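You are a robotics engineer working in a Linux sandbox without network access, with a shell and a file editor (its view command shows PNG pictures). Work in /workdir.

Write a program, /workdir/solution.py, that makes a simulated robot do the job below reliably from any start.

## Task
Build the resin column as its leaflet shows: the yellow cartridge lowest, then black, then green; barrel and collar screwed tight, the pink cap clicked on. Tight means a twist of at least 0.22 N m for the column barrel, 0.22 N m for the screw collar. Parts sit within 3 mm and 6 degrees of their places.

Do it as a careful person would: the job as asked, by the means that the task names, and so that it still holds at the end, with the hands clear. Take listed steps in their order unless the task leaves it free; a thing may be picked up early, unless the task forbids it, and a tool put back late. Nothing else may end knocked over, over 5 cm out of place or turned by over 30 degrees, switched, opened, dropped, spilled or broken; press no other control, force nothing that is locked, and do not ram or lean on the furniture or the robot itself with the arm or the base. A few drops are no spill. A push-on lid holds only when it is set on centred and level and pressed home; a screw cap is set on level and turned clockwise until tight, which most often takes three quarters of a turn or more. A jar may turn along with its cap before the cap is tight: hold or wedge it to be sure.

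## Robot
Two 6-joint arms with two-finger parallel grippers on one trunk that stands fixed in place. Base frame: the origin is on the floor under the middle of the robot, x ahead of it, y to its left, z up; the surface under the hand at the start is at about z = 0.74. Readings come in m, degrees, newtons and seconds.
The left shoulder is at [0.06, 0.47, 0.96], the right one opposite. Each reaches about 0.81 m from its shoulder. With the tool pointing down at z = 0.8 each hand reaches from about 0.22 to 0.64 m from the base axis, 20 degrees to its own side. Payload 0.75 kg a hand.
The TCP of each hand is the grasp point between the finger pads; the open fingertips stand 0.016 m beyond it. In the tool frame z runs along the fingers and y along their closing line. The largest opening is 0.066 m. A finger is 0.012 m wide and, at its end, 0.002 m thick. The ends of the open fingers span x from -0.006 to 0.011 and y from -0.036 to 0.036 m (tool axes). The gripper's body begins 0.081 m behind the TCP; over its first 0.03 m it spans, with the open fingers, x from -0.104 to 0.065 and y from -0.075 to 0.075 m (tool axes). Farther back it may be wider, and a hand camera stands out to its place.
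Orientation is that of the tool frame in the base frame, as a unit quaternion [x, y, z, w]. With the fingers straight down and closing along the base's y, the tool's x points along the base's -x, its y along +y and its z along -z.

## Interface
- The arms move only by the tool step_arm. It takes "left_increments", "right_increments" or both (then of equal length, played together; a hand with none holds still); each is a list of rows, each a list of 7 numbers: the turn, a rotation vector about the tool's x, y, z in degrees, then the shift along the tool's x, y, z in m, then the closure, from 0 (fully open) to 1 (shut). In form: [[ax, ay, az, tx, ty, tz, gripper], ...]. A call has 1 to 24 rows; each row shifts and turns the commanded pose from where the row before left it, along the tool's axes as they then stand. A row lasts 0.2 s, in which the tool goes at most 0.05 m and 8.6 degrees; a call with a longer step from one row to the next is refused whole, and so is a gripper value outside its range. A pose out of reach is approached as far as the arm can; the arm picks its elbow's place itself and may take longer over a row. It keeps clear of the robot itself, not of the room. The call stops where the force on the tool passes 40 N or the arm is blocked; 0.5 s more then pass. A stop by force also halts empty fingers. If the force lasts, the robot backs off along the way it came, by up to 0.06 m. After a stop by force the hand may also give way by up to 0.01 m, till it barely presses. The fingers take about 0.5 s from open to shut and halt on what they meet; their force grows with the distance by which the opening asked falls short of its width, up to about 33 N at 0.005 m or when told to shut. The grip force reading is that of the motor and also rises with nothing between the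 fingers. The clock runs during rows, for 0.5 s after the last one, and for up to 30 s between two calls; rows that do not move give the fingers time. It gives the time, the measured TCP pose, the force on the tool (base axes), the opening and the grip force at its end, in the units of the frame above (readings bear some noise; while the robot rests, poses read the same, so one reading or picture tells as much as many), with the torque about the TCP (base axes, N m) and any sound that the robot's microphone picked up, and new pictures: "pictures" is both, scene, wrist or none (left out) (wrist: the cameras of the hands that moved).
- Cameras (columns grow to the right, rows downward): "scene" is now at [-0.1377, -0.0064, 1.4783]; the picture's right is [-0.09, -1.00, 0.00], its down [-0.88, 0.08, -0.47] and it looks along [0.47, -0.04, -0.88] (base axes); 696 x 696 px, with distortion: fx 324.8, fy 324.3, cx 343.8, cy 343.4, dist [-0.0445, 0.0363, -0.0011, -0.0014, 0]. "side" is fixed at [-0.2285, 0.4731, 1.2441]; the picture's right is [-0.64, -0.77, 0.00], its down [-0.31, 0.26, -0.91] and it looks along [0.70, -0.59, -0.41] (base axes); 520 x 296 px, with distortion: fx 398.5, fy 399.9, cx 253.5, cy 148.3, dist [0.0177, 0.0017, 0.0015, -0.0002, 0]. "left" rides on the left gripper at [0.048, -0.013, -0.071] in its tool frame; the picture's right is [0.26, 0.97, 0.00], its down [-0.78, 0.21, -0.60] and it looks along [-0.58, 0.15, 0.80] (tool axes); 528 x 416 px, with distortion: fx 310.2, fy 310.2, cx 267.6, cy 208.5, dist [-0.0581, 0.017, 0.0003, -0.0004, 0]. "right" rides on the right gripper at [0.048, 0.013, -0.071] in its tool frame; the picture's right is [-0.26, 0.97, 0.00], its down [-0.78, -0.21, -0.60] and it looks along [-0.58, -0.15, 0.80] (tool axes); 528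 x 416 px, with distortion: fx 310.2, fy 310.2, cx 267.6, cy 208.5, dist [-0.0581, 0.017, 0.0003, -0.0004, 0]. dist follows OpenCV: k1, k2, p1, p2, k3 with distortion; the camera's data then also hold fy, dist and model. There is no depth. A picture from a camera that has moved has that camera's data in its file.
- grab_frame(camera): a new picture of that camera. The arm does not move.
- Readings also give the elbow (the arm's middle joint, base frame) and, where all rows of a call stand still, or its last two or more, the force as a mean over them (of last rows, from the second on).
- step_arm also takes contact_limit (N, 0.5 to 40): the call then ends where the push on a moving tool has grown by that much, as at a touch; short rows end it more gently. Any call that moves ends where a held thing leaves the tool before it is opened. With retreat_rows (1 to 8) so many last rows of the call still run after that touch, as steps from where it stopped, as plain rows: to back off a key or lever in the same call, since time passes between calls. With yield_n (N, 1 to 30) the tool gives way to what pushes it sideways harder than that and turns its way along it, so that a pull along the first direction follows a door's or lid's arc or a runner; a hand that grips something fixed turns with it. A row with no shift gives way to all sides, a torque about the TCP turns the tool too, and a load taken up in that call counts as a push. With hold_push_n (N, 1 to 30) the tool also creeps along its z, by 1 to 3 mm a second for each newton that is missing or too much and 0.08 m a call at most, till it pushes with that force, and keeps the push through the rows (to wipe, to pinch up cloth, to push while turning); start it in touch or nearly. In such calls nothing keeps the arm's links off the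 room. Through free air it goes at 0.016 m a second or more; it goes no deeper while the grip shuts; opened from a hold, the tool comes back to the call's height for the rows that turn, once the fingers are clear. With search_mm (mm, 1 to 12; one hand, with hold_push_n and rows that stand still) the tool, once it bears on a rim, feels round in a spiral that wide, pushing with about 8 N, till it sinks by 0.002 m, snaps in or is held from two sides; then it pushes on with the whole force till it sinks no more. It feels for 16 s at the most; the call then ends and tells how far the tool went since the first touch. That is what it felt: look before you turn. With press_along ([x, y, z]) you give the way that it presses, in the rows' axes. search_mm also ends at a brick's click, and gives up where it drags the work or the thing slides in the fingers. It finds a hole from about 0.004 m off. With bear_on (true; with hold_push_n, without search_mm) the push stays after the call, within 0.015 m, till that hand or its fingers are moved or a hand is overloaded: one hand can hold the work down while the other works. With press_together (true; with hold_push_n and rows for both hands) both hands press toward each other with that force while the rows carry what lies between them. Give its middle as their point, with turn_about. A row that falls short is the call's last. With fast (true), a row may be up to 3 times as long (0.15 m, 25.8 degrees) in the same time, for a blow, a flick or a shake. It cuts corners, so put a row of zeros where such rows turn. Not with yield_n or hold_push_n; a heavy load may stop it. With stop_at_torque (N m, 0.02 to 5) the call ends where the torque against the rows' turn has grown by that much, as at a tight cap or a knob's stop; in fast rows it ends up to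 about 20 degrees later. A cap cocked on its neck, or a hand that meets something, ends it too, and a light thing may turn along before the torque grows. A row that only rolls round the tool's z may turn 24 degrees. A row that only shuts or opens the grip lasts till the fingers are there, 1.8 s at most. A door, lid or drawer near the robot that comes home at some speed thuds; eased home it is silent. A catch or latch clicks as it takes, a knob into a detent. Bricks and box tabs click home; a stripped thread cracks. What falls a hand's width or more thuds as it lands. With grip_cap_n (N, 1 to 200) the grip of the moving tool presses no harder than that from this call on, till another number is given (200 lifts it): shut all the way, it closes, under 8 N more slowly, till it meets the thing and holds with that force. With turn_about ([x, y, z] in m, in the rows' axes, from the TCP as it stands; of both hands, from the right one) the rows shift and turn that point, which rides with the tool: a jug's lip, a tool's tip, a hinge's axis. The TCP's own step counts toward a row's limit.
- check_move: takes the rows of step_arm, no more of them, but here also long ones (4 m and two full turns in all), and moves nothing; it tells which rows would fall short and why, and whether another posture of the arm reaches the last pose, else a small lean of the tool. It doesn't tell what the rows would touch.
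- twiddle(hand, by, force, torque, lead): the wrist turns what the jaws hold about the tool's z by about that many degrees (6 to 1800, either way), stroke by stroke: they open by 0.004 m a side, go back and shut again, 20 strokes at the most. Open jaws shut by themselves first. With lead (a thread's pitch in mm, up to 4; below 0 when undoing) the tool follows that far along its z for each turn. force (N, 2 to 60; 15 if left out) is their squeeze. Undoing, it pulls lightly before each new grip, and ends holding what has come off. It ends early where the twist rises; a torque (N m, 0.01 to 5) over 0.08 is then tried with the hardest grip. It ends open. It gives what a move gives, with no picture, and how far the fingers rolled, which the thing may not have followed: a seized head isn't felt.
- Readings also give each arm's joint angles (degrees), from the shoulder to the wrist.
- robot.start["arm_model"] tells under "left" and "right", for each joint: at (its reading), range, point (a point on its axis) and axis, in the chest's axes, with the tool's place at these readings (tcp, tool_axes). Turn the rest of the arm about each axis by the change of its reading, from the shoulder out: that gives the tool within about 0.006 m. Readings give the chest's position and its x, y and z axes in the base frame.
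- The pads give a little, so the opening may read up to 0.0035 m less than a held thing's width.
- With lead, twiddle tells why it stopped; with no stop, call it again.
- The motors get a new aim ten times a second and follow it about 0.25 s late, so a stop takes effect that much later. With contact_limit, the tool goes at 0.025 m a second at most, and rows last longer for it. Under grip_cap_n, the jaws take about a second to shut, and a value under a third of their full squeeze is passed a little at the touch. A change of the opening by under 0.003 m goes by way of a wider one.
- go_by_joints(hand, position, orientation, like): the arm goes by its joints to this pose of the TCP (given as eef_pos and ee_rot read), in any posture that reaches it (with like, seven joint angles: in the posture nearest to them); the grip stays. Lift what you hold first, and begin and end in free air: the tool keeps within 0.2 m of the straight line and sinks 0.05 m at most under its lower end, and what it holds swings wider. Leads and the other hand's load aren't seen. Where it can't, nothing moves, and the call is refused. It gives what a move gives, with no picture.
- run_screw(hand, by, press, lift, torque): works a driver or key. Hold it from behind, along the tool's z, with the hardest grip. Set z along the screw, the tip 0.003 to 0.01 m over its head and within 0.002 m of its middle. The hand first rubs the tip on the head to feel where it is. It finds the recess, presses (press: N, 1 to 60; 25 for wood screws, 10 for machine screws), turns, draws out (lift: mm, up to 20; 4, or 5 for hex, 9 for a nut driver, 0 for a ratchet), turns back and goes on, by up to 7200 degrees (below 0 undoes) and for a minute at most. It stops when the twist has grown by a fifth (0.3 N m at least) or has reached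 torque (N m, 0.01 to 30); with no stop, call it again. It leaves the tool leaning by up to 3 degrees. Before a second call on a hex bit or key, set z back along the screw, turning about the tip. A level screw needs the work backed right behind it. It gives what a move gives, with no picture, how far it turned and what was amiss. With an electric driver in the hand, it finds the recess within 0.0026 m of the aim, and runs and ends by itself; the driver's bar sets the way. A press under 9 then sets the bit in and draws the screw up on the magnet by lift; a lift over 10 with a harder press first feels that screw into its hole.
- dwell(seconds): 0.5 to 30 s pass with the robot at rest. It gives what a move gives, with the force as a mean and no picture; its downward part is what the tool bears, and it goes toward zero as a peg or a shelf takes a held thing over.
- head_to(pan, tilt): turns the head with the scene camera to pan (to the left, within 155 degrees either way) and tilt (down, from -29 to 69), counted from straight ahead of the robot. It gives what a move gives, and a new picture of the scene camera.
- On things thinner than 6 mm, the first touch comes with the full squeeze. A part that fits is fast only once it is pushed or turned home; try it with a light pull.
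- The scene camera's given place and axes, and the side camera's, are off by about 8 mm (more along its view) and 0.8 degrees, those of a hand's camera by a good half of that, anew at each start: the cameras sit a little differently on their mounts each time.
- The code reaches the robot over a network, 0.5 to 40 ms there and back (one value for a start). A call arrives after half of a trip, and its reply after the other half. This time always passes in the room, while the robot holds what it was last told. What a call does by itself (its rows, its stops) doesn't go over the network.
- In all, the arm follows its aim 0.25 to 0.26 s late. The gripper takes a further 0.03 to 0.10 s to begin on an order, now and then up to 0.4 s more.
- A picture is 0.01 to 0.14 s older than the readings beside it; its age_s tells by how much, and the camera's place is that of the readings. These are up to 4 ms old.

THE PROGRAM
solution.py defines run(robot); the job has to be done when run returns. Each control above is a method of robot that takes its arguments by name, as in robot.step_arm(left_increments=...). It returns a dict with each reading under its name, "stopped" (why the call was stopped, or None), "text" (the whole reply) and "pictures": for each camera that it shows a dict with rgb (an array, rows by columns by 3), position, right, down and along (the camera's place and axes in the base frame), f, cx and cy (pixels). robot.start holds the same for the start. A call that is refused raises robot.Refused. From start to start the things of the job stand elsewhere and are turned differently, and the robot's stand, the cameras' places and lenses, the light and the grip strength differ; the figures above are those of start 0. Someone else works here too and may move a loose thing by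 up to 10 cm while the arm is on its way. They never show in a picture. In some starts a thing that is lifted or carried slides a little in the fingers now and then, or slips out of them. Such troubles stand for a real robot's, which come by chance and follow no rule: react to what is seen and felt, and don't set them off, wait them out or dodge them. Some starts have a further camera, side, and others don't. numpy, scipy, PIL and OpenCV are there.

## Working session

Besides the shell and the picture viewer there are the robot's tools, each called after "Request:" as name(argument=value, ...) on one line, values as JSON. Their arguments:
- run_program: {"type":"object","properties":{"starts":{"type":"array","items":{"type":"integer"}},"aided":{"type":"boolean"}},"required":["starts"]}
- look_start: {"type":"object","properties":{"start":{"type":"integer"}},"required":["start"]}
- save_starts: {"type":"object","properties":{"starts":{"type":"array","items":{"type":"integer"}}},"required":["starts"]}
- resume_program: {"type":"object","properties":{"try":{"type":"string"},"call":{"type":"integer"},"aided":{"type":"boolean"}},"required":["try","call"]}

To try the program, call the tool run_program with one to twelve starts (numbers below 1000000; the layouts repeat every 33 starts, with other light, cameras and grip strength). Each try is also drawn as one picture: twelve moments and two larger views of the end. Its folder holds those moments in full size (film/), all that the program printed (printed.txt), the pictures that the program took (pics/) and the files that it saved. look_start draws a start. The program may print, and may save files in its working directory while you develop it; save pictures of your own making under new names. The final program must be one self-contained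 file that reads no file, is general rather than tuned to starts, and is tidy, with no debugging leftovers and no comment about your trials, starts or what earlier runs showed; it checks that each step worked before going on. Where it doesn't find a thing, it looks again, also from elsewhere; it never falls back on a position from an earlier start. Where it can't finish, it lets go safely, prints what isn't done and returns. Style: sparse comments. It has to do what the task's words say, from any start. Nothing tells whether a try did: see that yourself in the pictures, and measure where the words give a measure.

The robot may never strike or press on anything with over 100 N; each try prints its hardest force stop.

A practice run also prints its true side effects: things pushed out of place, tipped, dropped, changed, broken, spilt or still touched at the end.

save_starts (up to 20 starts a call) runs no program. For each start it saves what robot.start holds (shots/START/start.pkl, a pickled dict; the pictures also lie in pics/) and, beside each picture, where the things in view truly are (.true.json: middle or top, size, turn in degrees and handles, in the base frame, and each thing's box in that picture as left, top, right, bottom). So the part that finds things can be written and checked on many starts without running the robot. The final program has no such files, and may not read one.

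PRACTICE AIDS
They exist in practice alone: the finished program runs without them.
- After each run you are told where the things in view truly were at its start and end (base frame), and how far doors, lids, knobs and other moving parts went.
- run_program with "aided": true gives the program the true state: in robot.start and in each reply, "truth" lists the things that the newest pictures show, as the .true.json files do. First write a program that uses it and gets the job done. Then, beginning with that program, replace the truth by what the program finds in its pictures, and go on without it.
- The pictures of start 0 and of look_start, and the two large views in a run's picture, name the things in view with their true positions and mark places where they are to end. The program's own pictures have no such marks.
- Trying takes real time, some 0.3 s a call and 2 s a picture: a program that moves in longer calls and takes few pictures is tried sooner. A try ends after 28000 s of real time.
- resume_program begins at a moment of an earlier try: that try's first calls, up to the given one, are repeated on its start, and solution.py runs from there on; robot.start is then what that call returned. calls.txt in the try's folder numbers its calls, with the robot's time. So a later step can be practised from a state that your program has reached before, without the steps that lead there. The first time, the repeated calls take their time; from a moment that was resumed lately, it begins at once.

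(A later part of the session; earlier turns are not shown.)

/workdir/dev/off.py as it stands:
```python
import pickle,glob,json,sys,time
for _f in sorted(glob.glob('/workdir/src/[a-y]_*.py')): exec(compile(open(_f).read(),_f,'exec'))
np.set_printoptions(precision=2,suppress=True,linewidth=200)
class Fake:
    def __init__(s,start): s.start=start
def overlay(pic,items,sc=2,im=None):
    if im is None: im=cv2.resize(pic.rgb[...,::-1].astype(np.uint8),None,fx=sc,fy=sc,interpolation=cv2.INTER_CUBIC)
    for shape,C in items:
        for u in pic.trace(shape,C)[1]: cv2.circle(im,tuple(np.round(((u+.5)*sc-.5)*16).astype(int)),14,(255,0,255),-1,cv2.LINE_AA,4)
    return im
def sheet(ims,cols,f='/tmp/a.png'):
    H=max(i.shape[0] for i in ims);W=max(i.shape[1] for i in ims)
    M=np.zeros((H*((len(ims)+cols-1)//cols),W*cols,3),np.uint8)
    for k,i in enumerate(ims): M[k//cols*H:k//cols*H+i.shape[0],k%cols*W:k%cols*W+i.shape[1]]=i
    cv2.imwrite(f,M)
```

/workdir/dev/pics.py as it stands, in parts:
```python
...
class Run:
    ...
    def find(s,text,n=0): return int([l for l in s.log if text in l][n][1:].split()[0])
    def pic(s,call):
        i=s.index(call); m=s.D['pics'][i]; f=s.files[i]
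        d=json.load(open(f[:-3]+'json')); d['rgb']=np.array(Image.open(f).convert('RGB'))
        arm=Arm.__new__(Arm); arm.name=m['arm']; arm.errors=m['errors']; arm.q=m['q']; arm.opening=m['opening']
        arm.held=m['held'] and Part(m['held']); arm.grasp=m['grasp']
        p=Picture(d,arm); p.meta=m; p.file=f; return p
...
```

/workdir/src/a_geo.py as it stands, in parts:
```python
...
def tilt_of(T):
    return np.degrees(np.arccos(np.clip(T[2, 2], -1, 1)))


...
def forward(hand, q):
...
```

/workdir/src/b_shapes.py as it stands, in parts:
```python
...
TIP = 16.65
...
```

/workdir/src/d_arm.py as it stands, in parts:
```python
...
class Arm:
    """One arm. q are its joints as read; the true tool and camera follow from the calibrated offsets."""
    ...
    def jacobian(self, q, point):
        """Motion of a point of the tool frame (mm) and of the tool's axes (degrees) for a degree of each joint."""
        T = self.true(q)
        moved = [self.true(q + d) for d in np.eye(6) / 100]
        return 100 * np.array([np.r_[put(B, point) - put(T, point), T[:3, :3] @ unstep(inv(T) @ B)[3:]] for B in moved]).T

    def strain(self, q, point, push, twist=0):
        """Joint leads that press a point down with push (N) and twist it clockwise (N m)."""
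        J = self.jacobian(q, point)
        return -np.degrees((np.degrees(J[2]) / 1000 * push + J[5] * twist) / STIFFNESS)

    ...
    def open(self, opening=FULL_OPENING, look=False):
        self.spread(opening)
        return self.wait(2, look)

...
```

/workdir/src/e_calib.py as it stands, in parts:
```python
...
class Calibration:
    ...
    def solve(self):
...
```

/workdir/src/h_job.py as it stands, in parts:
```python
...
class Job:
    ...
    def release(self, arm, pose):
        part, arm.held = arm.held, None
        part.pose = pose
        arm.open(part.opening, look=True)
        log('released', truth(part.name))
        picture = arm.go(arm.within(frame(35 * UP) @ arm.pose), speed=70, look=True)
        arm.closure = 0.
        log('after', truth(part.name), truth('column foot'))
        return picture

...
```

```bash
cd /workdir; for s in 35 48; do grep "calib\|foot \[" runs/020_start$s/log.txt | cut -c1-120; done; for s in 33 48 41; do grep "foot \[" runs/020_start$s/log.txt; done
```

```text
[8 16] calib True [-0.36 -0.34 -0.34  3.11 -0.76  1.06 -2.91  4.28 -2.21 -0.58 -0.01  0.13]
[9 19] calib True [ 0.02  0.28 -0.58  1.39 -1.29  4.71 -2.86  4.22 -2.22 -0.62 -0.04  0.15]
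[10 22] calib True [ 0.01  0.46  0.12  1.13 -2.23  4.95 -3.19  4.48 -2.26 -0.45  0.18  0.17]
[12 28] calib True [ 0.04  0.72 -0.18  1.2  -2.19  5.12 -2.92  4.45 -2.18 -0.48 -0.02  0.13]
[13 33] calib True [ 0.05  0.59 -0.09  1.17 -2.16  5.18 -2.95  4.45 -2.14 -0.49 -0.01  0.13]
[14 36] calib True [-0.03  0.78 -0.16  1.53 -2.45  4.51 -2.63  4.55 -1.96 -0.39 -0.15  0.1 ]
[15 41] calib True [-0.03  0.85 -0.23  1.54 -2.4   4.49 -2.79  4.6  -2.03 -0.33 -0.09  0.1 ]
[21 61] calib True [ 1.3   0.83  0.42 -0.52 -1.42  0.75  3.98 -5.    6.85  0.34  0.23 -0.09]
[22 64] calib True [ 1.05 -0.09  0.89 -0.38 -0.79 -0.88  4.21 -5.01  6.92  0.36  0.09 -0.1 ]
[23 67] calib True [ 1.07 -0.12  0.84 -0.39 -0.55 -0.9   4.28 -5.12  6.98  0.26  0.02 -0.12]
[25 73] calib True [ 1.12 -0.03  0.66 -0.45 -0.49 -0.85  4.29 -5.11  6.91  0.3   0.02 -0.12]
[26 78] calib True [ 1.01 -0.5   1.18 -0.31 -0.48 -1.32  4.48 -5.13  6.79  0.32 -0.07 -0.11]
[27 81] calib True [ 1.03 -0.44  1.08 -0.34 -0.47 -1.26  4.46 -5.12  6.76  0.32 -0.05 -0.11]
[29 88] calib True [ 1.02 -0.52  1.12 -0.35 -0.47 -1.39  4.47 -5.08  6.75  0.37 -0.04 -0.1 ]
[31 95] foot [471.3  177.44 745.7 ]
[8 15] calib True [-0.43  0.07  0.19  2.59  0.69  0.79  4.21  0.29 -3.64 -0.22  0.39  0.03]
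[9 18] calib True [-0.17  0.14  0.13  2.    0.79  3.45  4.26  0.26 -3.63 -0.24  0.37  0.04]
[10 21] calib True [-0.19  0.21  0.29  1.92  0.59  3.41  4.17  0.33 -3.66 -0.2   0.42  0.04]
[12 27] calib True [-0.21  0.02  0.38  1.84  0.67  3.38  4.05  0.38 -3.77 -0.15  0.53  0.05]
[13 31] calib True [-0.2  -0.03  0.43  1.84  0.69  3.43  4.02  0.36 -3.81 -0.17  0.55  0.06]
[14 34] calib True [-0.22 -0.    0.38  1.84  0.69  3.43  4.06  0.47 -3.84 -0.11  0.52  0.05]
[15 40] calib True [-0.24 -0.07  0.43  1.84  0.68  3.43  4.08  0.47 -3.83 -0.1   0.49  0.04]
[21 59] calib True [ 1.22  0.23  0.18 -2.61  0.11 -2.24 -0.81  2.92  1.42  0.2  -0.05  0.13]
[22 62] calib True [ 0.97  0.14 -0.03 -2.45  0.63 -3.88 -0.74  2.9   1.46  0.2  -0.09  0.12]
[23 65] calib True [ 0.98  0.23 -0.21 -2.47  0.48 -4.19 -0.75  3.1   1.44  0.34 -0.08  0.14]
[25 71] calib True [ 1.01  0.15 -0.12 -2.53  0.45 -4.15 -0.73  3.13  1.38  0.4  -0.06  0.15]
[26 76] calib True [ 1.01 -0.34  0.72 -2.54  0.2  -4.25 -0.71  3.1   1.29  0.37 -0.08  0.15]
[27 80] calib True [ 1.01 -0.32  0.7  -2.52  0.21 -4.27 -0.67  3.12  1.27  0.38 -0.1   0.15]
[29 86] calib True [ 1.01 -0.32  0.7  -2.51  0.21 -4.27 -0.65  3.09  1.27  0.37 -0.12  0.14]
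[31 93] foot [518.09  19.66 746.39]
[32 93] foot [470.39 -35.58 747.64]
[31 93] foot [518.09  19.66 746.39]
[32 95] foot [464.72  73.05 747.58]
```

```bash
cd /workdir; cat > dev/tq.py <<'E'
exec(open('/workdir/dev/pics.py').read())
import re
def vecs(l): return [np.array([float(x) for x in re.split(r'[ ,]+',v.strip())]) for v in re.findall(r'\[([-0-9., e]+)\]',l)]
rows=[]
for name in sys.argv[1:]:
    R=Run(name); P={p['call']:p for p in R.D['pics']}; prev=None
    for l in R.log:
        if ' stroke ' not in l and ' twist ' not in l: continue
        c=int(l[1:].split()[0]); p=P[c]; v=vecs(l); M,F=v[2],v[3]
        arm=Arm.__new__(Arm); arm.name=p['arm']; arm.errors=np.zeros(12)
        J=arm.jacobian(p['q'],[0,0,0]); tau=np.degrees(J[:3]).T@F/1000+J[3:].T@M
        kind=l.split()[2]; val=float(l.split()[3]); rate=np.linalg.solve(arm.jacobian(p['q'],[3,0,13]),[0,0,0,0,0,1])
        if kind=='twist' and prev is not None and prev[0]=='twist':
            lead=arm.strain(prev[1],[0,0,TIP],8,val); d=prev[1]+lead-p['q']; rows.append(np.r_[d,tau])
        if kind=='twist' or val>600 or 300<val<400:
            if prev is None or (kind=='stroke' and val<830) or (kind=='twist' and last<830): print(name[-2:],kind,val,'tilt %.0f'%(180-tilt_of(arm.pose if 0 else forward(arm.name,p['q']))),'tau',tau,'rate',rate,'Mz',M[2],l.split()[-2:])
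        if kind=='stroke': last=val
        prev=(kind,p['q'])
rows=np.array(rows)
for j in range(6):
    A=np.c_[np.radians(rows[:,j]),np.ones(len(rows))]; k=np.linalg.lstsq(A,-rows[:,6+j],rcond=None)[0]
    print(j,k,'through0',np.linalg.lstsq(A[:,:1],-rows[:,6+j],rcond=None)[0],(A@k+rows[:,6+j]).std(),rows[:,j].mean(),rows[:,j].std())
E
python dev/tq.py 020_start35 020_start48 | cut -c1-170
```

```text
35 stroke 330.0 tilt 10 tau [-0.23  0.25  1.36  0.12  0.83 -0.  ] rate [-0.04 -0.09  0.15  0.11 -0.2  -1.06] Mz 0.04 ['-162.0', '-90.0']
35 stroke 366.67 tilt 10 tau [-0.01 -0.26  0.23 -0.01  0.16 -0.04] rate [-0.06  0.06 -0.1   0.18  0.14 -1.12] Mz 0.03 ['162.0', '-90.0']
35 stroke 623.33 tilt 10 tau [ 0.34 -0.69 -0.44 -0.07  0.   -0.06] rate [-0.07 -0.02  0.04  0.2  -0.06 -1.14] Mz 0.03 ['-97.0', '-90.0']
35 stroke 660.0 tilt 10 tau [-0.58 -0.12  0.56 -0.13  0.48  0.02] rate [-0.04 -0.09  0.15  0.11 -0.2  -1.06] Mz -0.01 ['-134.0', '-90.0']
35 stroke 696.67 tilt 10 tau [ 0.37  0.33  1.05  0.08  0.54 -0.01] rate [-0.06  0.06 -0.09  0.18  0.13 -1.12] Mz -0.01 ['-170.0', '-90.0']
35 stroke 733.33 tilt 10 tau [-0.33 -1.49 -1.53 -0.23 -0.41 -0.1 ] rate [-0.07 -0.02  0.04  0.2  -0.05 -1.14] Mz 0.09 ['154.0', '-90.0']
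35 stroke 770.0 tilt 9 tau [-0.19 -0.16  1.08 -0.12  0.78 -0.13] rate [-0.04 -0.09  0.15  0.1  -0.2  -1.05] Mz 0.15 ['148.0', '-90.0']
35 twist 0.25 tilt 9 tau [ 0.21 -5.04 -4.   -0.47 -0.68 -0.17] rate [-0.04 -0.08  0.14  0.1  -0.2  -1.06] Mz 0.11 ['148.0', '-90.0']
35 twist 0.35 tilt 9 tau [ 0.72 -4.01 -2.71 -0.45 -0.37 -0.34] rate [-0.04 -0.08  0.14  0.1  -0.19 -1.06] Mz 0.3 ['147.0', '-90.0']
35 twist 0.4 tilt 9 tau [ 0.96 -3.92 -2.57 -0.38 -0.29 -0.38] rate [-0.04 -0.09  0.14  0.1  -0.2  -1.06] Mz 0.34 ['147.0', '-90.0']
35 twist 0.4 tilt 9 tau [ 1.11 -3.6  -2.42 -0.3  -0.3  -0.39] rate [-0.04 -0.08  0.14  0.1  -0.19 -1.06] Mz 0.35 ['147.0', '-90.0']
35 stroke 330.0 tilt 30 tau [-0.33  0.2   1.16  0.2   0.57 -0.  ] rate [-0.12 -0.27  0.44  0.11 -0.68 -0.96] Mz 0.11 ['-115.0', '-90.0']
35 stroke 366.67 tilt 30 tau [ 0.03 -0.14  0.45  0.16  0.3   0.09] rate [-0.22  0.15 -0.24  0.64  0.52 -1.52] Mz -0.02 ['-153.0', '-90.0']
35 stroke 623.33 tilt 30 tau [ 0.03 -0.28  0.67  0.06  0.26 -0.03] rate [-0.24 -0.08  0.12  1.   -0.29 -1.9 ] Mz 0.13 ['-54.0', '-90.0']
35 stroke 660.0 tilt 30 tau [-0.99 -0.06  1.18  0.01  0.7   0.03] rate [-0.12 -0.26  0.43  0.12 -0.67 -0.98] Mz 0.12 ['-90.0', '-90.0']
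35 stroke 696.67 tilt 30 tau [-0.24 -0.56  0.01 -0.05  0.28  0.03] rate [-0.22  0.16 -0.24  0.62  0.53 -1.51] Mz 0.03 ['-129.0', '-90.0']
35 stroke 733.33 tilt 30 tau [ 0.14 -0.42 -0.03  0.03 -0.08 -0.02] rate [-0.24 -0.08  0.12  1.01 -0.29 -1.91] Mz 0.08 ['-155.0', '-90.0']
35 stroke 770.0 tilt 29 tau [ 0.12  2.3   2.12  0.44  0.36 -0.12] rate [-0.12 -0.26  0.43  0.11 -0.67 -0.97] Mz 0.21 ['-156.0', '-90.0']
35 twist 0.25 tilt 29 tau [ 0.34 -3.66 -3.38 -0.87 -0.57 -0.16] rate [-0.12 -0.26  0.43  0.11 -0.67 -0.97] Mz -0.08 ['-156.0', '-90.0']
35 twist 0.35 tilt 29 tau [ 0.12 -3.52 -2.63 -0.95 -0.33 -0.36] rate [-0.12 -0.26  0.43  0.11 -0.67 -0.97] Mz 0.25 ['-156.0', '-90.0']
35 twist 0.4 tilt 29 tau [ 0.75 -4.07 -3.75 -1.04 -0.71 -0.33] rate [-0.12 -0.26  0.43  0.11 -0.67 -0.97] Mz 0.07 ['-156.0', '-90.0']
35 twist 0.4 tilt 29 tau [ 1.01 -4.06 -3.83 -0.98 -0.8  -0.36] rate [-0.12 -0.26  0.43  0.11 -0.67 -0.97] Mz 0.1 ['-156.0', '-90.0']
35 stroke 806.67 tilt 30 tau [-0.21 -0.24 -2.6   0.22 -1.32 -0.1 ] rate [-0.22  0.16 -0.24  0.62  0.53 -1.51] Mz 0.21 ['-160.0', '-92.0']
35 twist 0.25 tilt 30 tau [-0.09 -3.12 -3.81  0.19 -1.39 -0.19] rate [-0.22  0.16 -0.25  0.63  0.53 -1.52] Mz 0.13 ['-160.0', '-92.0']
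35 twist 0.35 tilt 30 tau [ 0.01 -3.91 -4.33  0.23 -1.51 -0.26] rate [-0.22  0.16 -0.24  0.63  0.53 -1.52] Mz 0.18 ['-160.0', '-92.0']
35 twist 0.4 tilt 30 tau [ 0.72 -3.58 -3.77  0.29 -1.26 -0.26] rate [-0.22  0.15 -0.24  0.64  0.52 -1.53] Mz 0.12 ['-160.0', '-92.0']
35 twist 0.4 tilt 30 tau [ 0.53 -3.94 -4.32  0.36 -1.34 -0.26] rate [-0.22  0.15 -0.24  0.64  0.52 -1.53] Mz 0.24 ['-161.0', '-92.0']
48 stroke 320.0 tilt 29 tau [-0.85  0.4   1.76 -0.12  1.7   0.02] rate [-0.13 -0.42  0.8   0.34 -0.75 -1.  ] Mz -0.01 ['-10.0', '-90.0']
48 stroke 360.0 tilt 31 tau [0.19 3.11 2.93 0.14 1.2  0.03] rate [-0.2   0.03 -0.05  0.79  0.07 -1.54] Mz 0.05 ['-51.0', '-90.0']
48 stroke 640.0 tilt 28 tau [-1.29  0.48  1.8  -0.15  1.83  0.02] rate [-0.12 -0.43  0.82  0.33 -0.76 -0.99] Mz -0.05 ['26.0', '-90.0']
48 stroke 680.0 tilt 31 tau [-0.09 -0.98 -1.55  0.16 -0.79  0.06] rate [-0.19  0.03 -0.05  0.8   0.06 -1.55] Mz 0.05 ['-15.0', '-90.0']
48 stroke 720.0 tilt 28 tau [-0.15 -0.13  0.2   0.06  0.38 -0.01] rate [-0.12 -0.43  0.83  0.32 -0.76 -0.99] Mz -0.02 ['-54.0', '-90.0']
48 stroke 760.0 tilt 30 tau [ 0.07  0.16  1.01  0.05  0.72 -0.14] rate [-0.19  0.03 -0.05  0.79  0.07 -1.55] Mz 0.25 ['-71.0', '-90.0']
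48 twist 0.25 tilt 30 tau [ 0.48 -2.91 -1.35 -0.01 -0.23 -0.18] rate [-0.19  0.03 -0.05  0.79  0.07 -1.54] Mz 0.16 ['-71.0', '-90.0']
48 twist 0.35 tilt 30 tau [ 0.88 -4.64 -3.96  0.08 -1.6  -0.25] rate [-0.19  0.02 -0.04  0.79  0.06 -1.55] Mz 0.25 ['-72.0', '-90.0']
48 twist 0.4 tilt 30 tau [ 0.17 -4.28 -2.95 -0.18 -1.09 -0.31] rate [-0.19  0.03 -0.05  0.79  0.06 -1.55] Mz 0.26 ['-72.0', '-91.0']
48 twist 0.4 tilt 30 tau [ 0.82 -4.52 -3.23 -0.13 -0.99 -0.3 ] rate [-0.19  0.02 -0.05  0.79  0.06 -1.55] Mz 0.19 ['-72.0', '-91.0']
48 stroke 800.0 tilt 28 tau [-0.97 -0.38  0.92 -0.1   1.07 -0.05] rate [-0.13 -0.41  0.78  0.33 -0.74 -1.01] Mz 0.19 ['-74.0', '-92.0']
48 twist 0.25 tilt 28 tau [ 0.31 -4.31 -3.29 -0.84 -1.36 -0.23] rate [-0.13 -0.41  0.78  0.33 -0.75 -1.01] Mz 0.14 ['-74.0', '-92.0']
48 twist 0.35 tilt 28 tau [ 1.03 -7.01 -6.5  -1.11 -3.23 -0.31] rate [-0.13 -0.4   0.77  0.33 -0.74 -1.01] Mz 0.08 ['-74.0', '-92.0']
48 twist 0.4 tilt 29 tau [ 0.78 -6.52 -6.04 -1.09 -3.   -0.36] rate [-0.13 -0.4   0.76  0.34 -0.74 -1.02] Mz 0.15 ['-74.0', '-92.0']
48 twist 0.4 tilt 28 tau [-0.58 -1.83  0.18 -0.66  1.02 -0.39] rate [-0.13 -0.4   0.77  0.33 -0.74 -1.01] Mz 0.35 ['-74.0', '-92.0']
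48 stroke 330.0 tilt 41 tau [-0.11  1.77  1.58  0.04  0.57  0.03] rate [-0.25 -0.03  0.06  1.39 -0.1  -2.07] Mz 0.0 ['87.0', '-92.0']
48 stroke 360.0 tilt 42 tau [-0.62  1.56  0.61  0.08 -0.12  0.03] rate [-0.19 -0.45  0.85  0.46 -0.96 -1.01] Mz 0.06 ['57.0', '-92.0']
48 stroke 390.0 tilt 41 tau [-0.55  1.95  2.07 -0.03  0.87 -0.  ] rate [-0.25 -0.04  0.07  1.39 -0.12 -2.07] Mz 0.06 ['26.0', '-92.0']
48 stroke 630.0 tilt 41 tau [-0.02 -1.76 -2.68  0.06 -1.4   0.05] rate [-0.26 -0.04  0.07  1.43 -0.13 -2.11] Mz 0.05 ['146.0', '-92.0']
48 stroke 660.0 tilt 42 tau [-1.15  4.11  3.89  0.43  1.81 -0.02] rate [-0.19 -0.45  0.86  0.45 -0.97 -1.  ] Mz 0.11 ['117.0', '-92.0']
48 stroke 690.0 tilt 41 tau [-0.51  0.72  0.62 -0.03  0.16  0.  ] rate [-0.25 -0.03  0.06  1.4  -0.11 -2.08] Mz 0.07 ['86.0', '-92.0']
48 stroke 720.0 tilt 42 tau [ 0.12  0.4  -0.48  0.04 -0.66  0.04] rate [-0.19 -0.46  0.87  0.45 -0.97 -1.  ] Mz 0.02 ['56.0', '-92.0']
48 stroke 750.0 tilt 41 tau [-0.1   2.34  2.08 -0.05  0.78 -0.05] rate [-0.25 -0.04  0.07  1.39 -0.13 -2.08] Mz 0.03 ['45.0', '-92.0']
48 stroke 780.0 tilt 41 tau [-1.06  4.13  4.14  0.49  2.15 -0.02] rate [-0.19 -0.46  0.87  0.42 -0.97 -0.98] Mz 0.0 ['44.0', '-92.0']
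48 stroke 810.0 tilt 41 tau [-0.35  3.09  2.3   0.02  0.73 -0.02] rate [-0.25 -0.04  0.07  1.39 -0.12 -2.08] Mz 0.1 ['43.0', '-92.0']
0 [98.17  0.04] through0 [91.88] 0.40426773823320233 -0.2929386814237687 0.1361453635925761
1 [328.12  -1.66] through0 [232.63] 0.8349500216695991 0.9760428558090765 0.14063762819487124
2 [-260.08    6.72] through0 [239.85] 1.0967196157687298 0.7283715193181223 0.1738074332473493
3 [68.62  0.02] through0 [70.35] 0.22877156050087658 0.4093832611784573 0.3507685775873386
4 [171.04  -0.05] through0 [165.37] 0.6126525777911074 0.3549108591595444 0.1981100152296935
5 [ 9.54 -0.01] through0 [9.27] 0.026980274948171293 1.904078765786992 0.27810581207154894
```

```bash
cd /workdir; for s in 48 41; do grep -A14 "hover 168" runs/020_start$s/log.txt | grep -v stroke | sed 's/@[0-9]*//' | cut -c1-130; done; grep -h "stir [12]\|released" runs/020_start48/log.txt runs/020_start41/log.txt runs/020_start33/log.txt | cut -c1-110 | awk '{printf "%s; ", $0}' | sed 's/released//g; s/@[0-9]*//g'; echo; grep -h "hover" runs/020_start*/log.txt | awk '{print $4,$5,$6}' | tr '\n' ';'
python - <<'E'
exec(open('/workdir/dev/pics.py').read())
ims=[]
for n in ('020_start35','020_start48'):
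    R=Run(n)
    for k in range(4): ims.append(R.pic(R.find('survey',k)).rgb[::-1,::-1,::-1].astype(np.uint8))
sheet(ims,4,'/tmp/a.png')
E
```

```text
[269 563] hover 168.5 True 8 [ -0.09   0.03 168.22   0.13   1.84]
[270 565] stir 0 [ -0.19   0.81 160.44   0.34  -0.14] [7.6, 7.4, 0.1] T[518, 23, 918] t0 z[908, 928] 
[281 578] hover 163.5 False 10 [ -0.26  -0.97 161.48  -0.16   1.83]
[282 580] stir 0 [ -0.27  -0.37 158.09   0.39   0.04] [0.9, 0.0, -1.5] T[519, 23, 915] t1 z[905, 926] 
[283 582] sink 153.09 [ -0.18  -0.8  155.94   0.2    0.04] [-1.2, -1.8, -0.2] T[519, 23, 913] t1 z[903, 924] 
[290 587] hover 168.5 True 3 [ -0.52  -0.04 168.41   0.21   0.02]
[291 589] stir 0 [ -0.56   0.75 161.46   0.2   -0.33] [-4.1, 4.4, -2.3] T[469, 70, 919] t1 z[909, 930] 
[302 602] hover 163.5 False 10 [ -0.31  -0.02 159.85   0.5    1.13]
[303 603] stir 0 [ -0.08  -0.55 159.82  -0.02   0.02] [3.1, -3.6, 1.1] T[470, 69, 918] t0 z[908, 928] 
[304 607] stir 1 [ -0.38   0.82 156.24   0.43  -0.08] [-1.8, 1.6, -2.9] T[469, 71, 914] t1 z[903, 924] 
[305 608] sink 151.24 [  0.48   0.35 151.35  -0.03  -0.06] [5.1, -6.5, 5.6] T[470, 70, 909] t0 z[899, 919] 
[306 610] sink 149 [  0.51   0.32 151.3   -0.13   0.27] [1.3, -1.6, 2.8] T[470, 70, 909] t0 z[899, 919] 
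[44 118]  T[520, 21, 796] t0 z[794, 798] ; [62 147]  T[520, 21, 800] t0 z[798, 801] ; [151 330]  T[519, 22, 854] t0 z[801, 907] ; [170 366]  T[519, 23, 816] t0 z[801, 831] ; [195 410]  T[518, 23, 846] t0 z[831, 861] ; [212 448]  T[518, 23, 876] t0 z[861, 891] ; [231 486]  T[518, 22, 893] t0 z[891, 895] ; [247 518] stir 1 [ -0.38   0.15 150.99   0.4   -0.05] [8.9, -9.0, 0.2] T[518, 22, 919] t0 z[898, 941] ; [249 520]  T[518, 23, 918] t0 z[897, 939] ; [49 123]  T[470, 70, 796] t0 z[794, 798] ; [79 167]  T[471, 70, 800] t0 z[798, 802] ; [163 342]  T[470, 70, 854] t0 z[801, 907] ; [181 381]  T[470, 71, 816] t0 z[801, 831] ; [199 414]  T[470, 71, 846] t0 z[831, 861] ; [217 447]  T[470, 71, 876] t0 z[861, 891] ; [239 484]  T[470, 71, 893] t0 z[891, 895] ; [262 523]  T[470, 70, 918] t0 z[897, 939] ; [273 550]  T[335, 12, 758] t0 z[748, 768] ; [304 607] stir 1 [ -0.38   0.82 156.24   0.43  -0.08] [-1.8, 1.6, -2.9] T[469, 71, 914] t1 z[903, 924] ; [59 137]  T[469, -30, 796] t0 z[794, 798] ; [83 174]  T[469, -31, 800] t0 z[798, 802] ; 
58.8 True 8;58.8 False 10;59 True 3;58.8 True 1;58.8 True 6;59 True 9;160.5 True 4;160.5 True 6;160.5 True 5;159.8 True 9;160.5 True 1;168.5 True 4;163.5 True 5;58.8 True 7;58.8 False 10;59 True 2;160.5 True 2;160.5 True 5;160.5 True 2;159.8 True 8;160.5 False 10;168.5 True 3;163.5 False 10;58.8 True 2;58.8 True 6;59 False 10;160.5 True 4;160.5 True 8;160.5 True 0;159.8 True 2;160.5 True 4;168.5 True 8;163.5 False 10;
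```

View /tmp/a.png

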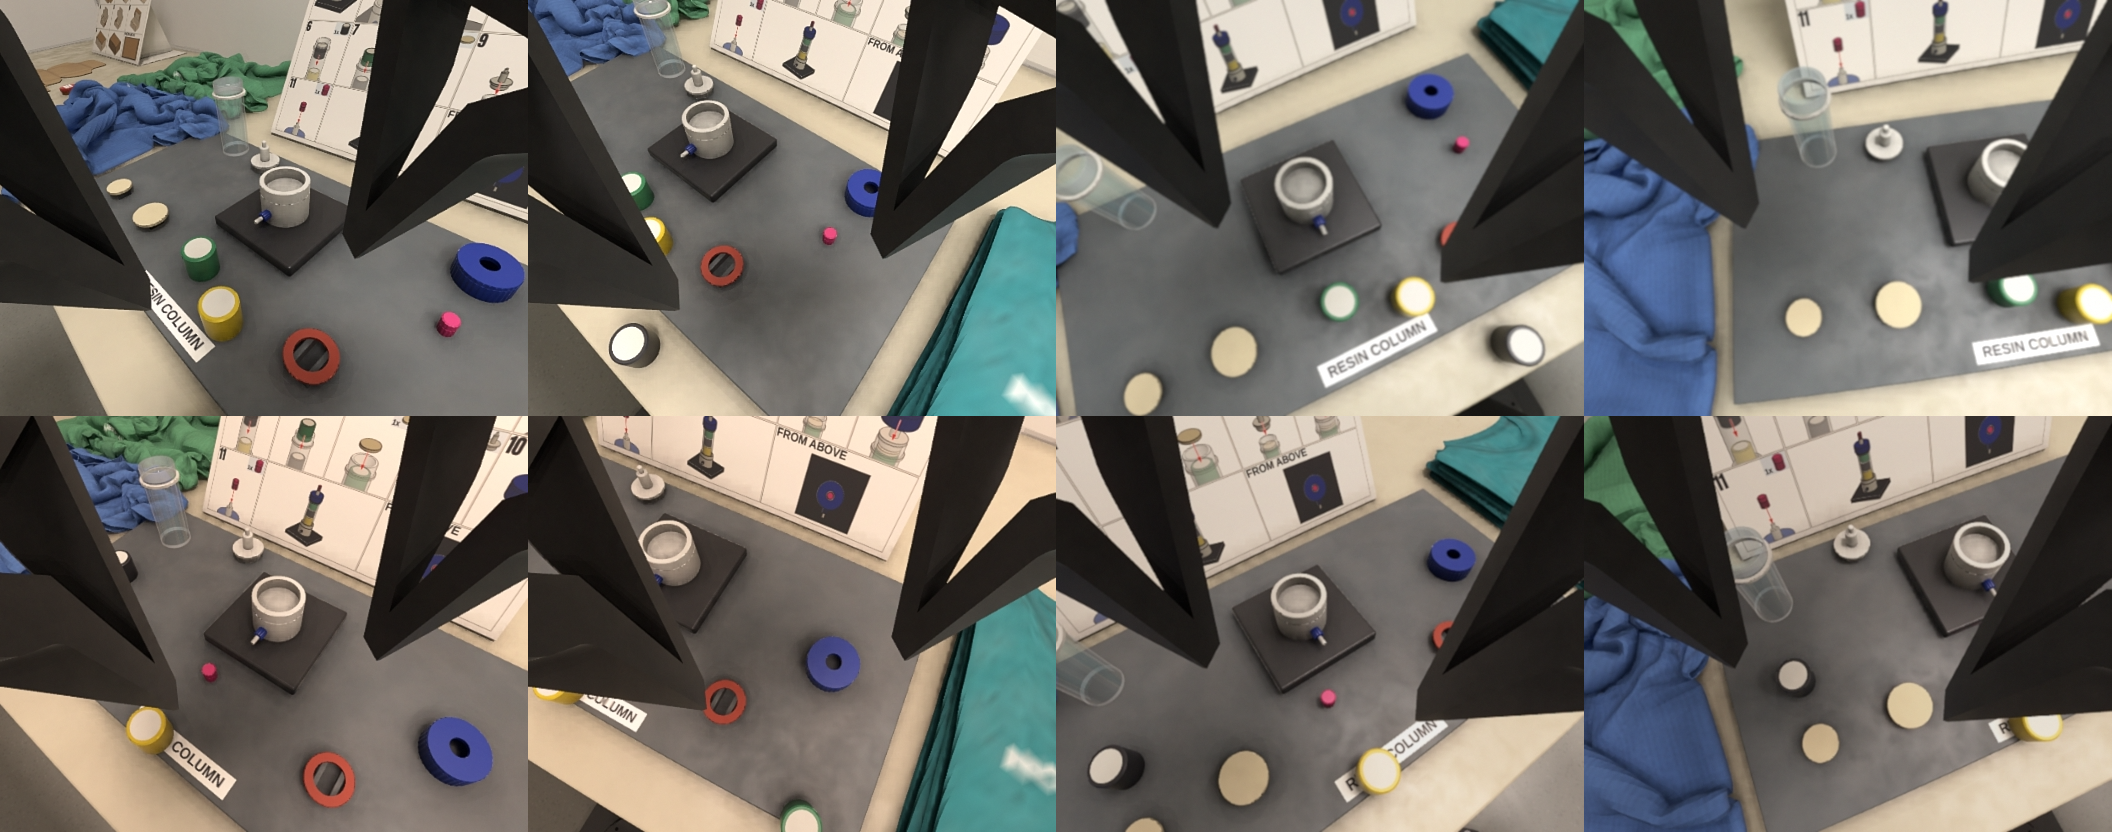

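```bash
cd /workdir; python - <<'E'
exec(open('/workdir/dev/pics.py').read())
ims=[]
for n in ('020_start35','020_start48'):
    R=Run(n)
    for k in range(8): ims.append(cv2.resize(R.pic(R.find('] after',k)).rgb[::-1,::-1,::-1].astype(np.uint8),None,fx=.8,fy=.8,interpolation=cv2.INTER_AREA))
sheet(ims,4,'/tmp/a.png')
E
```

```text
(no output)
```

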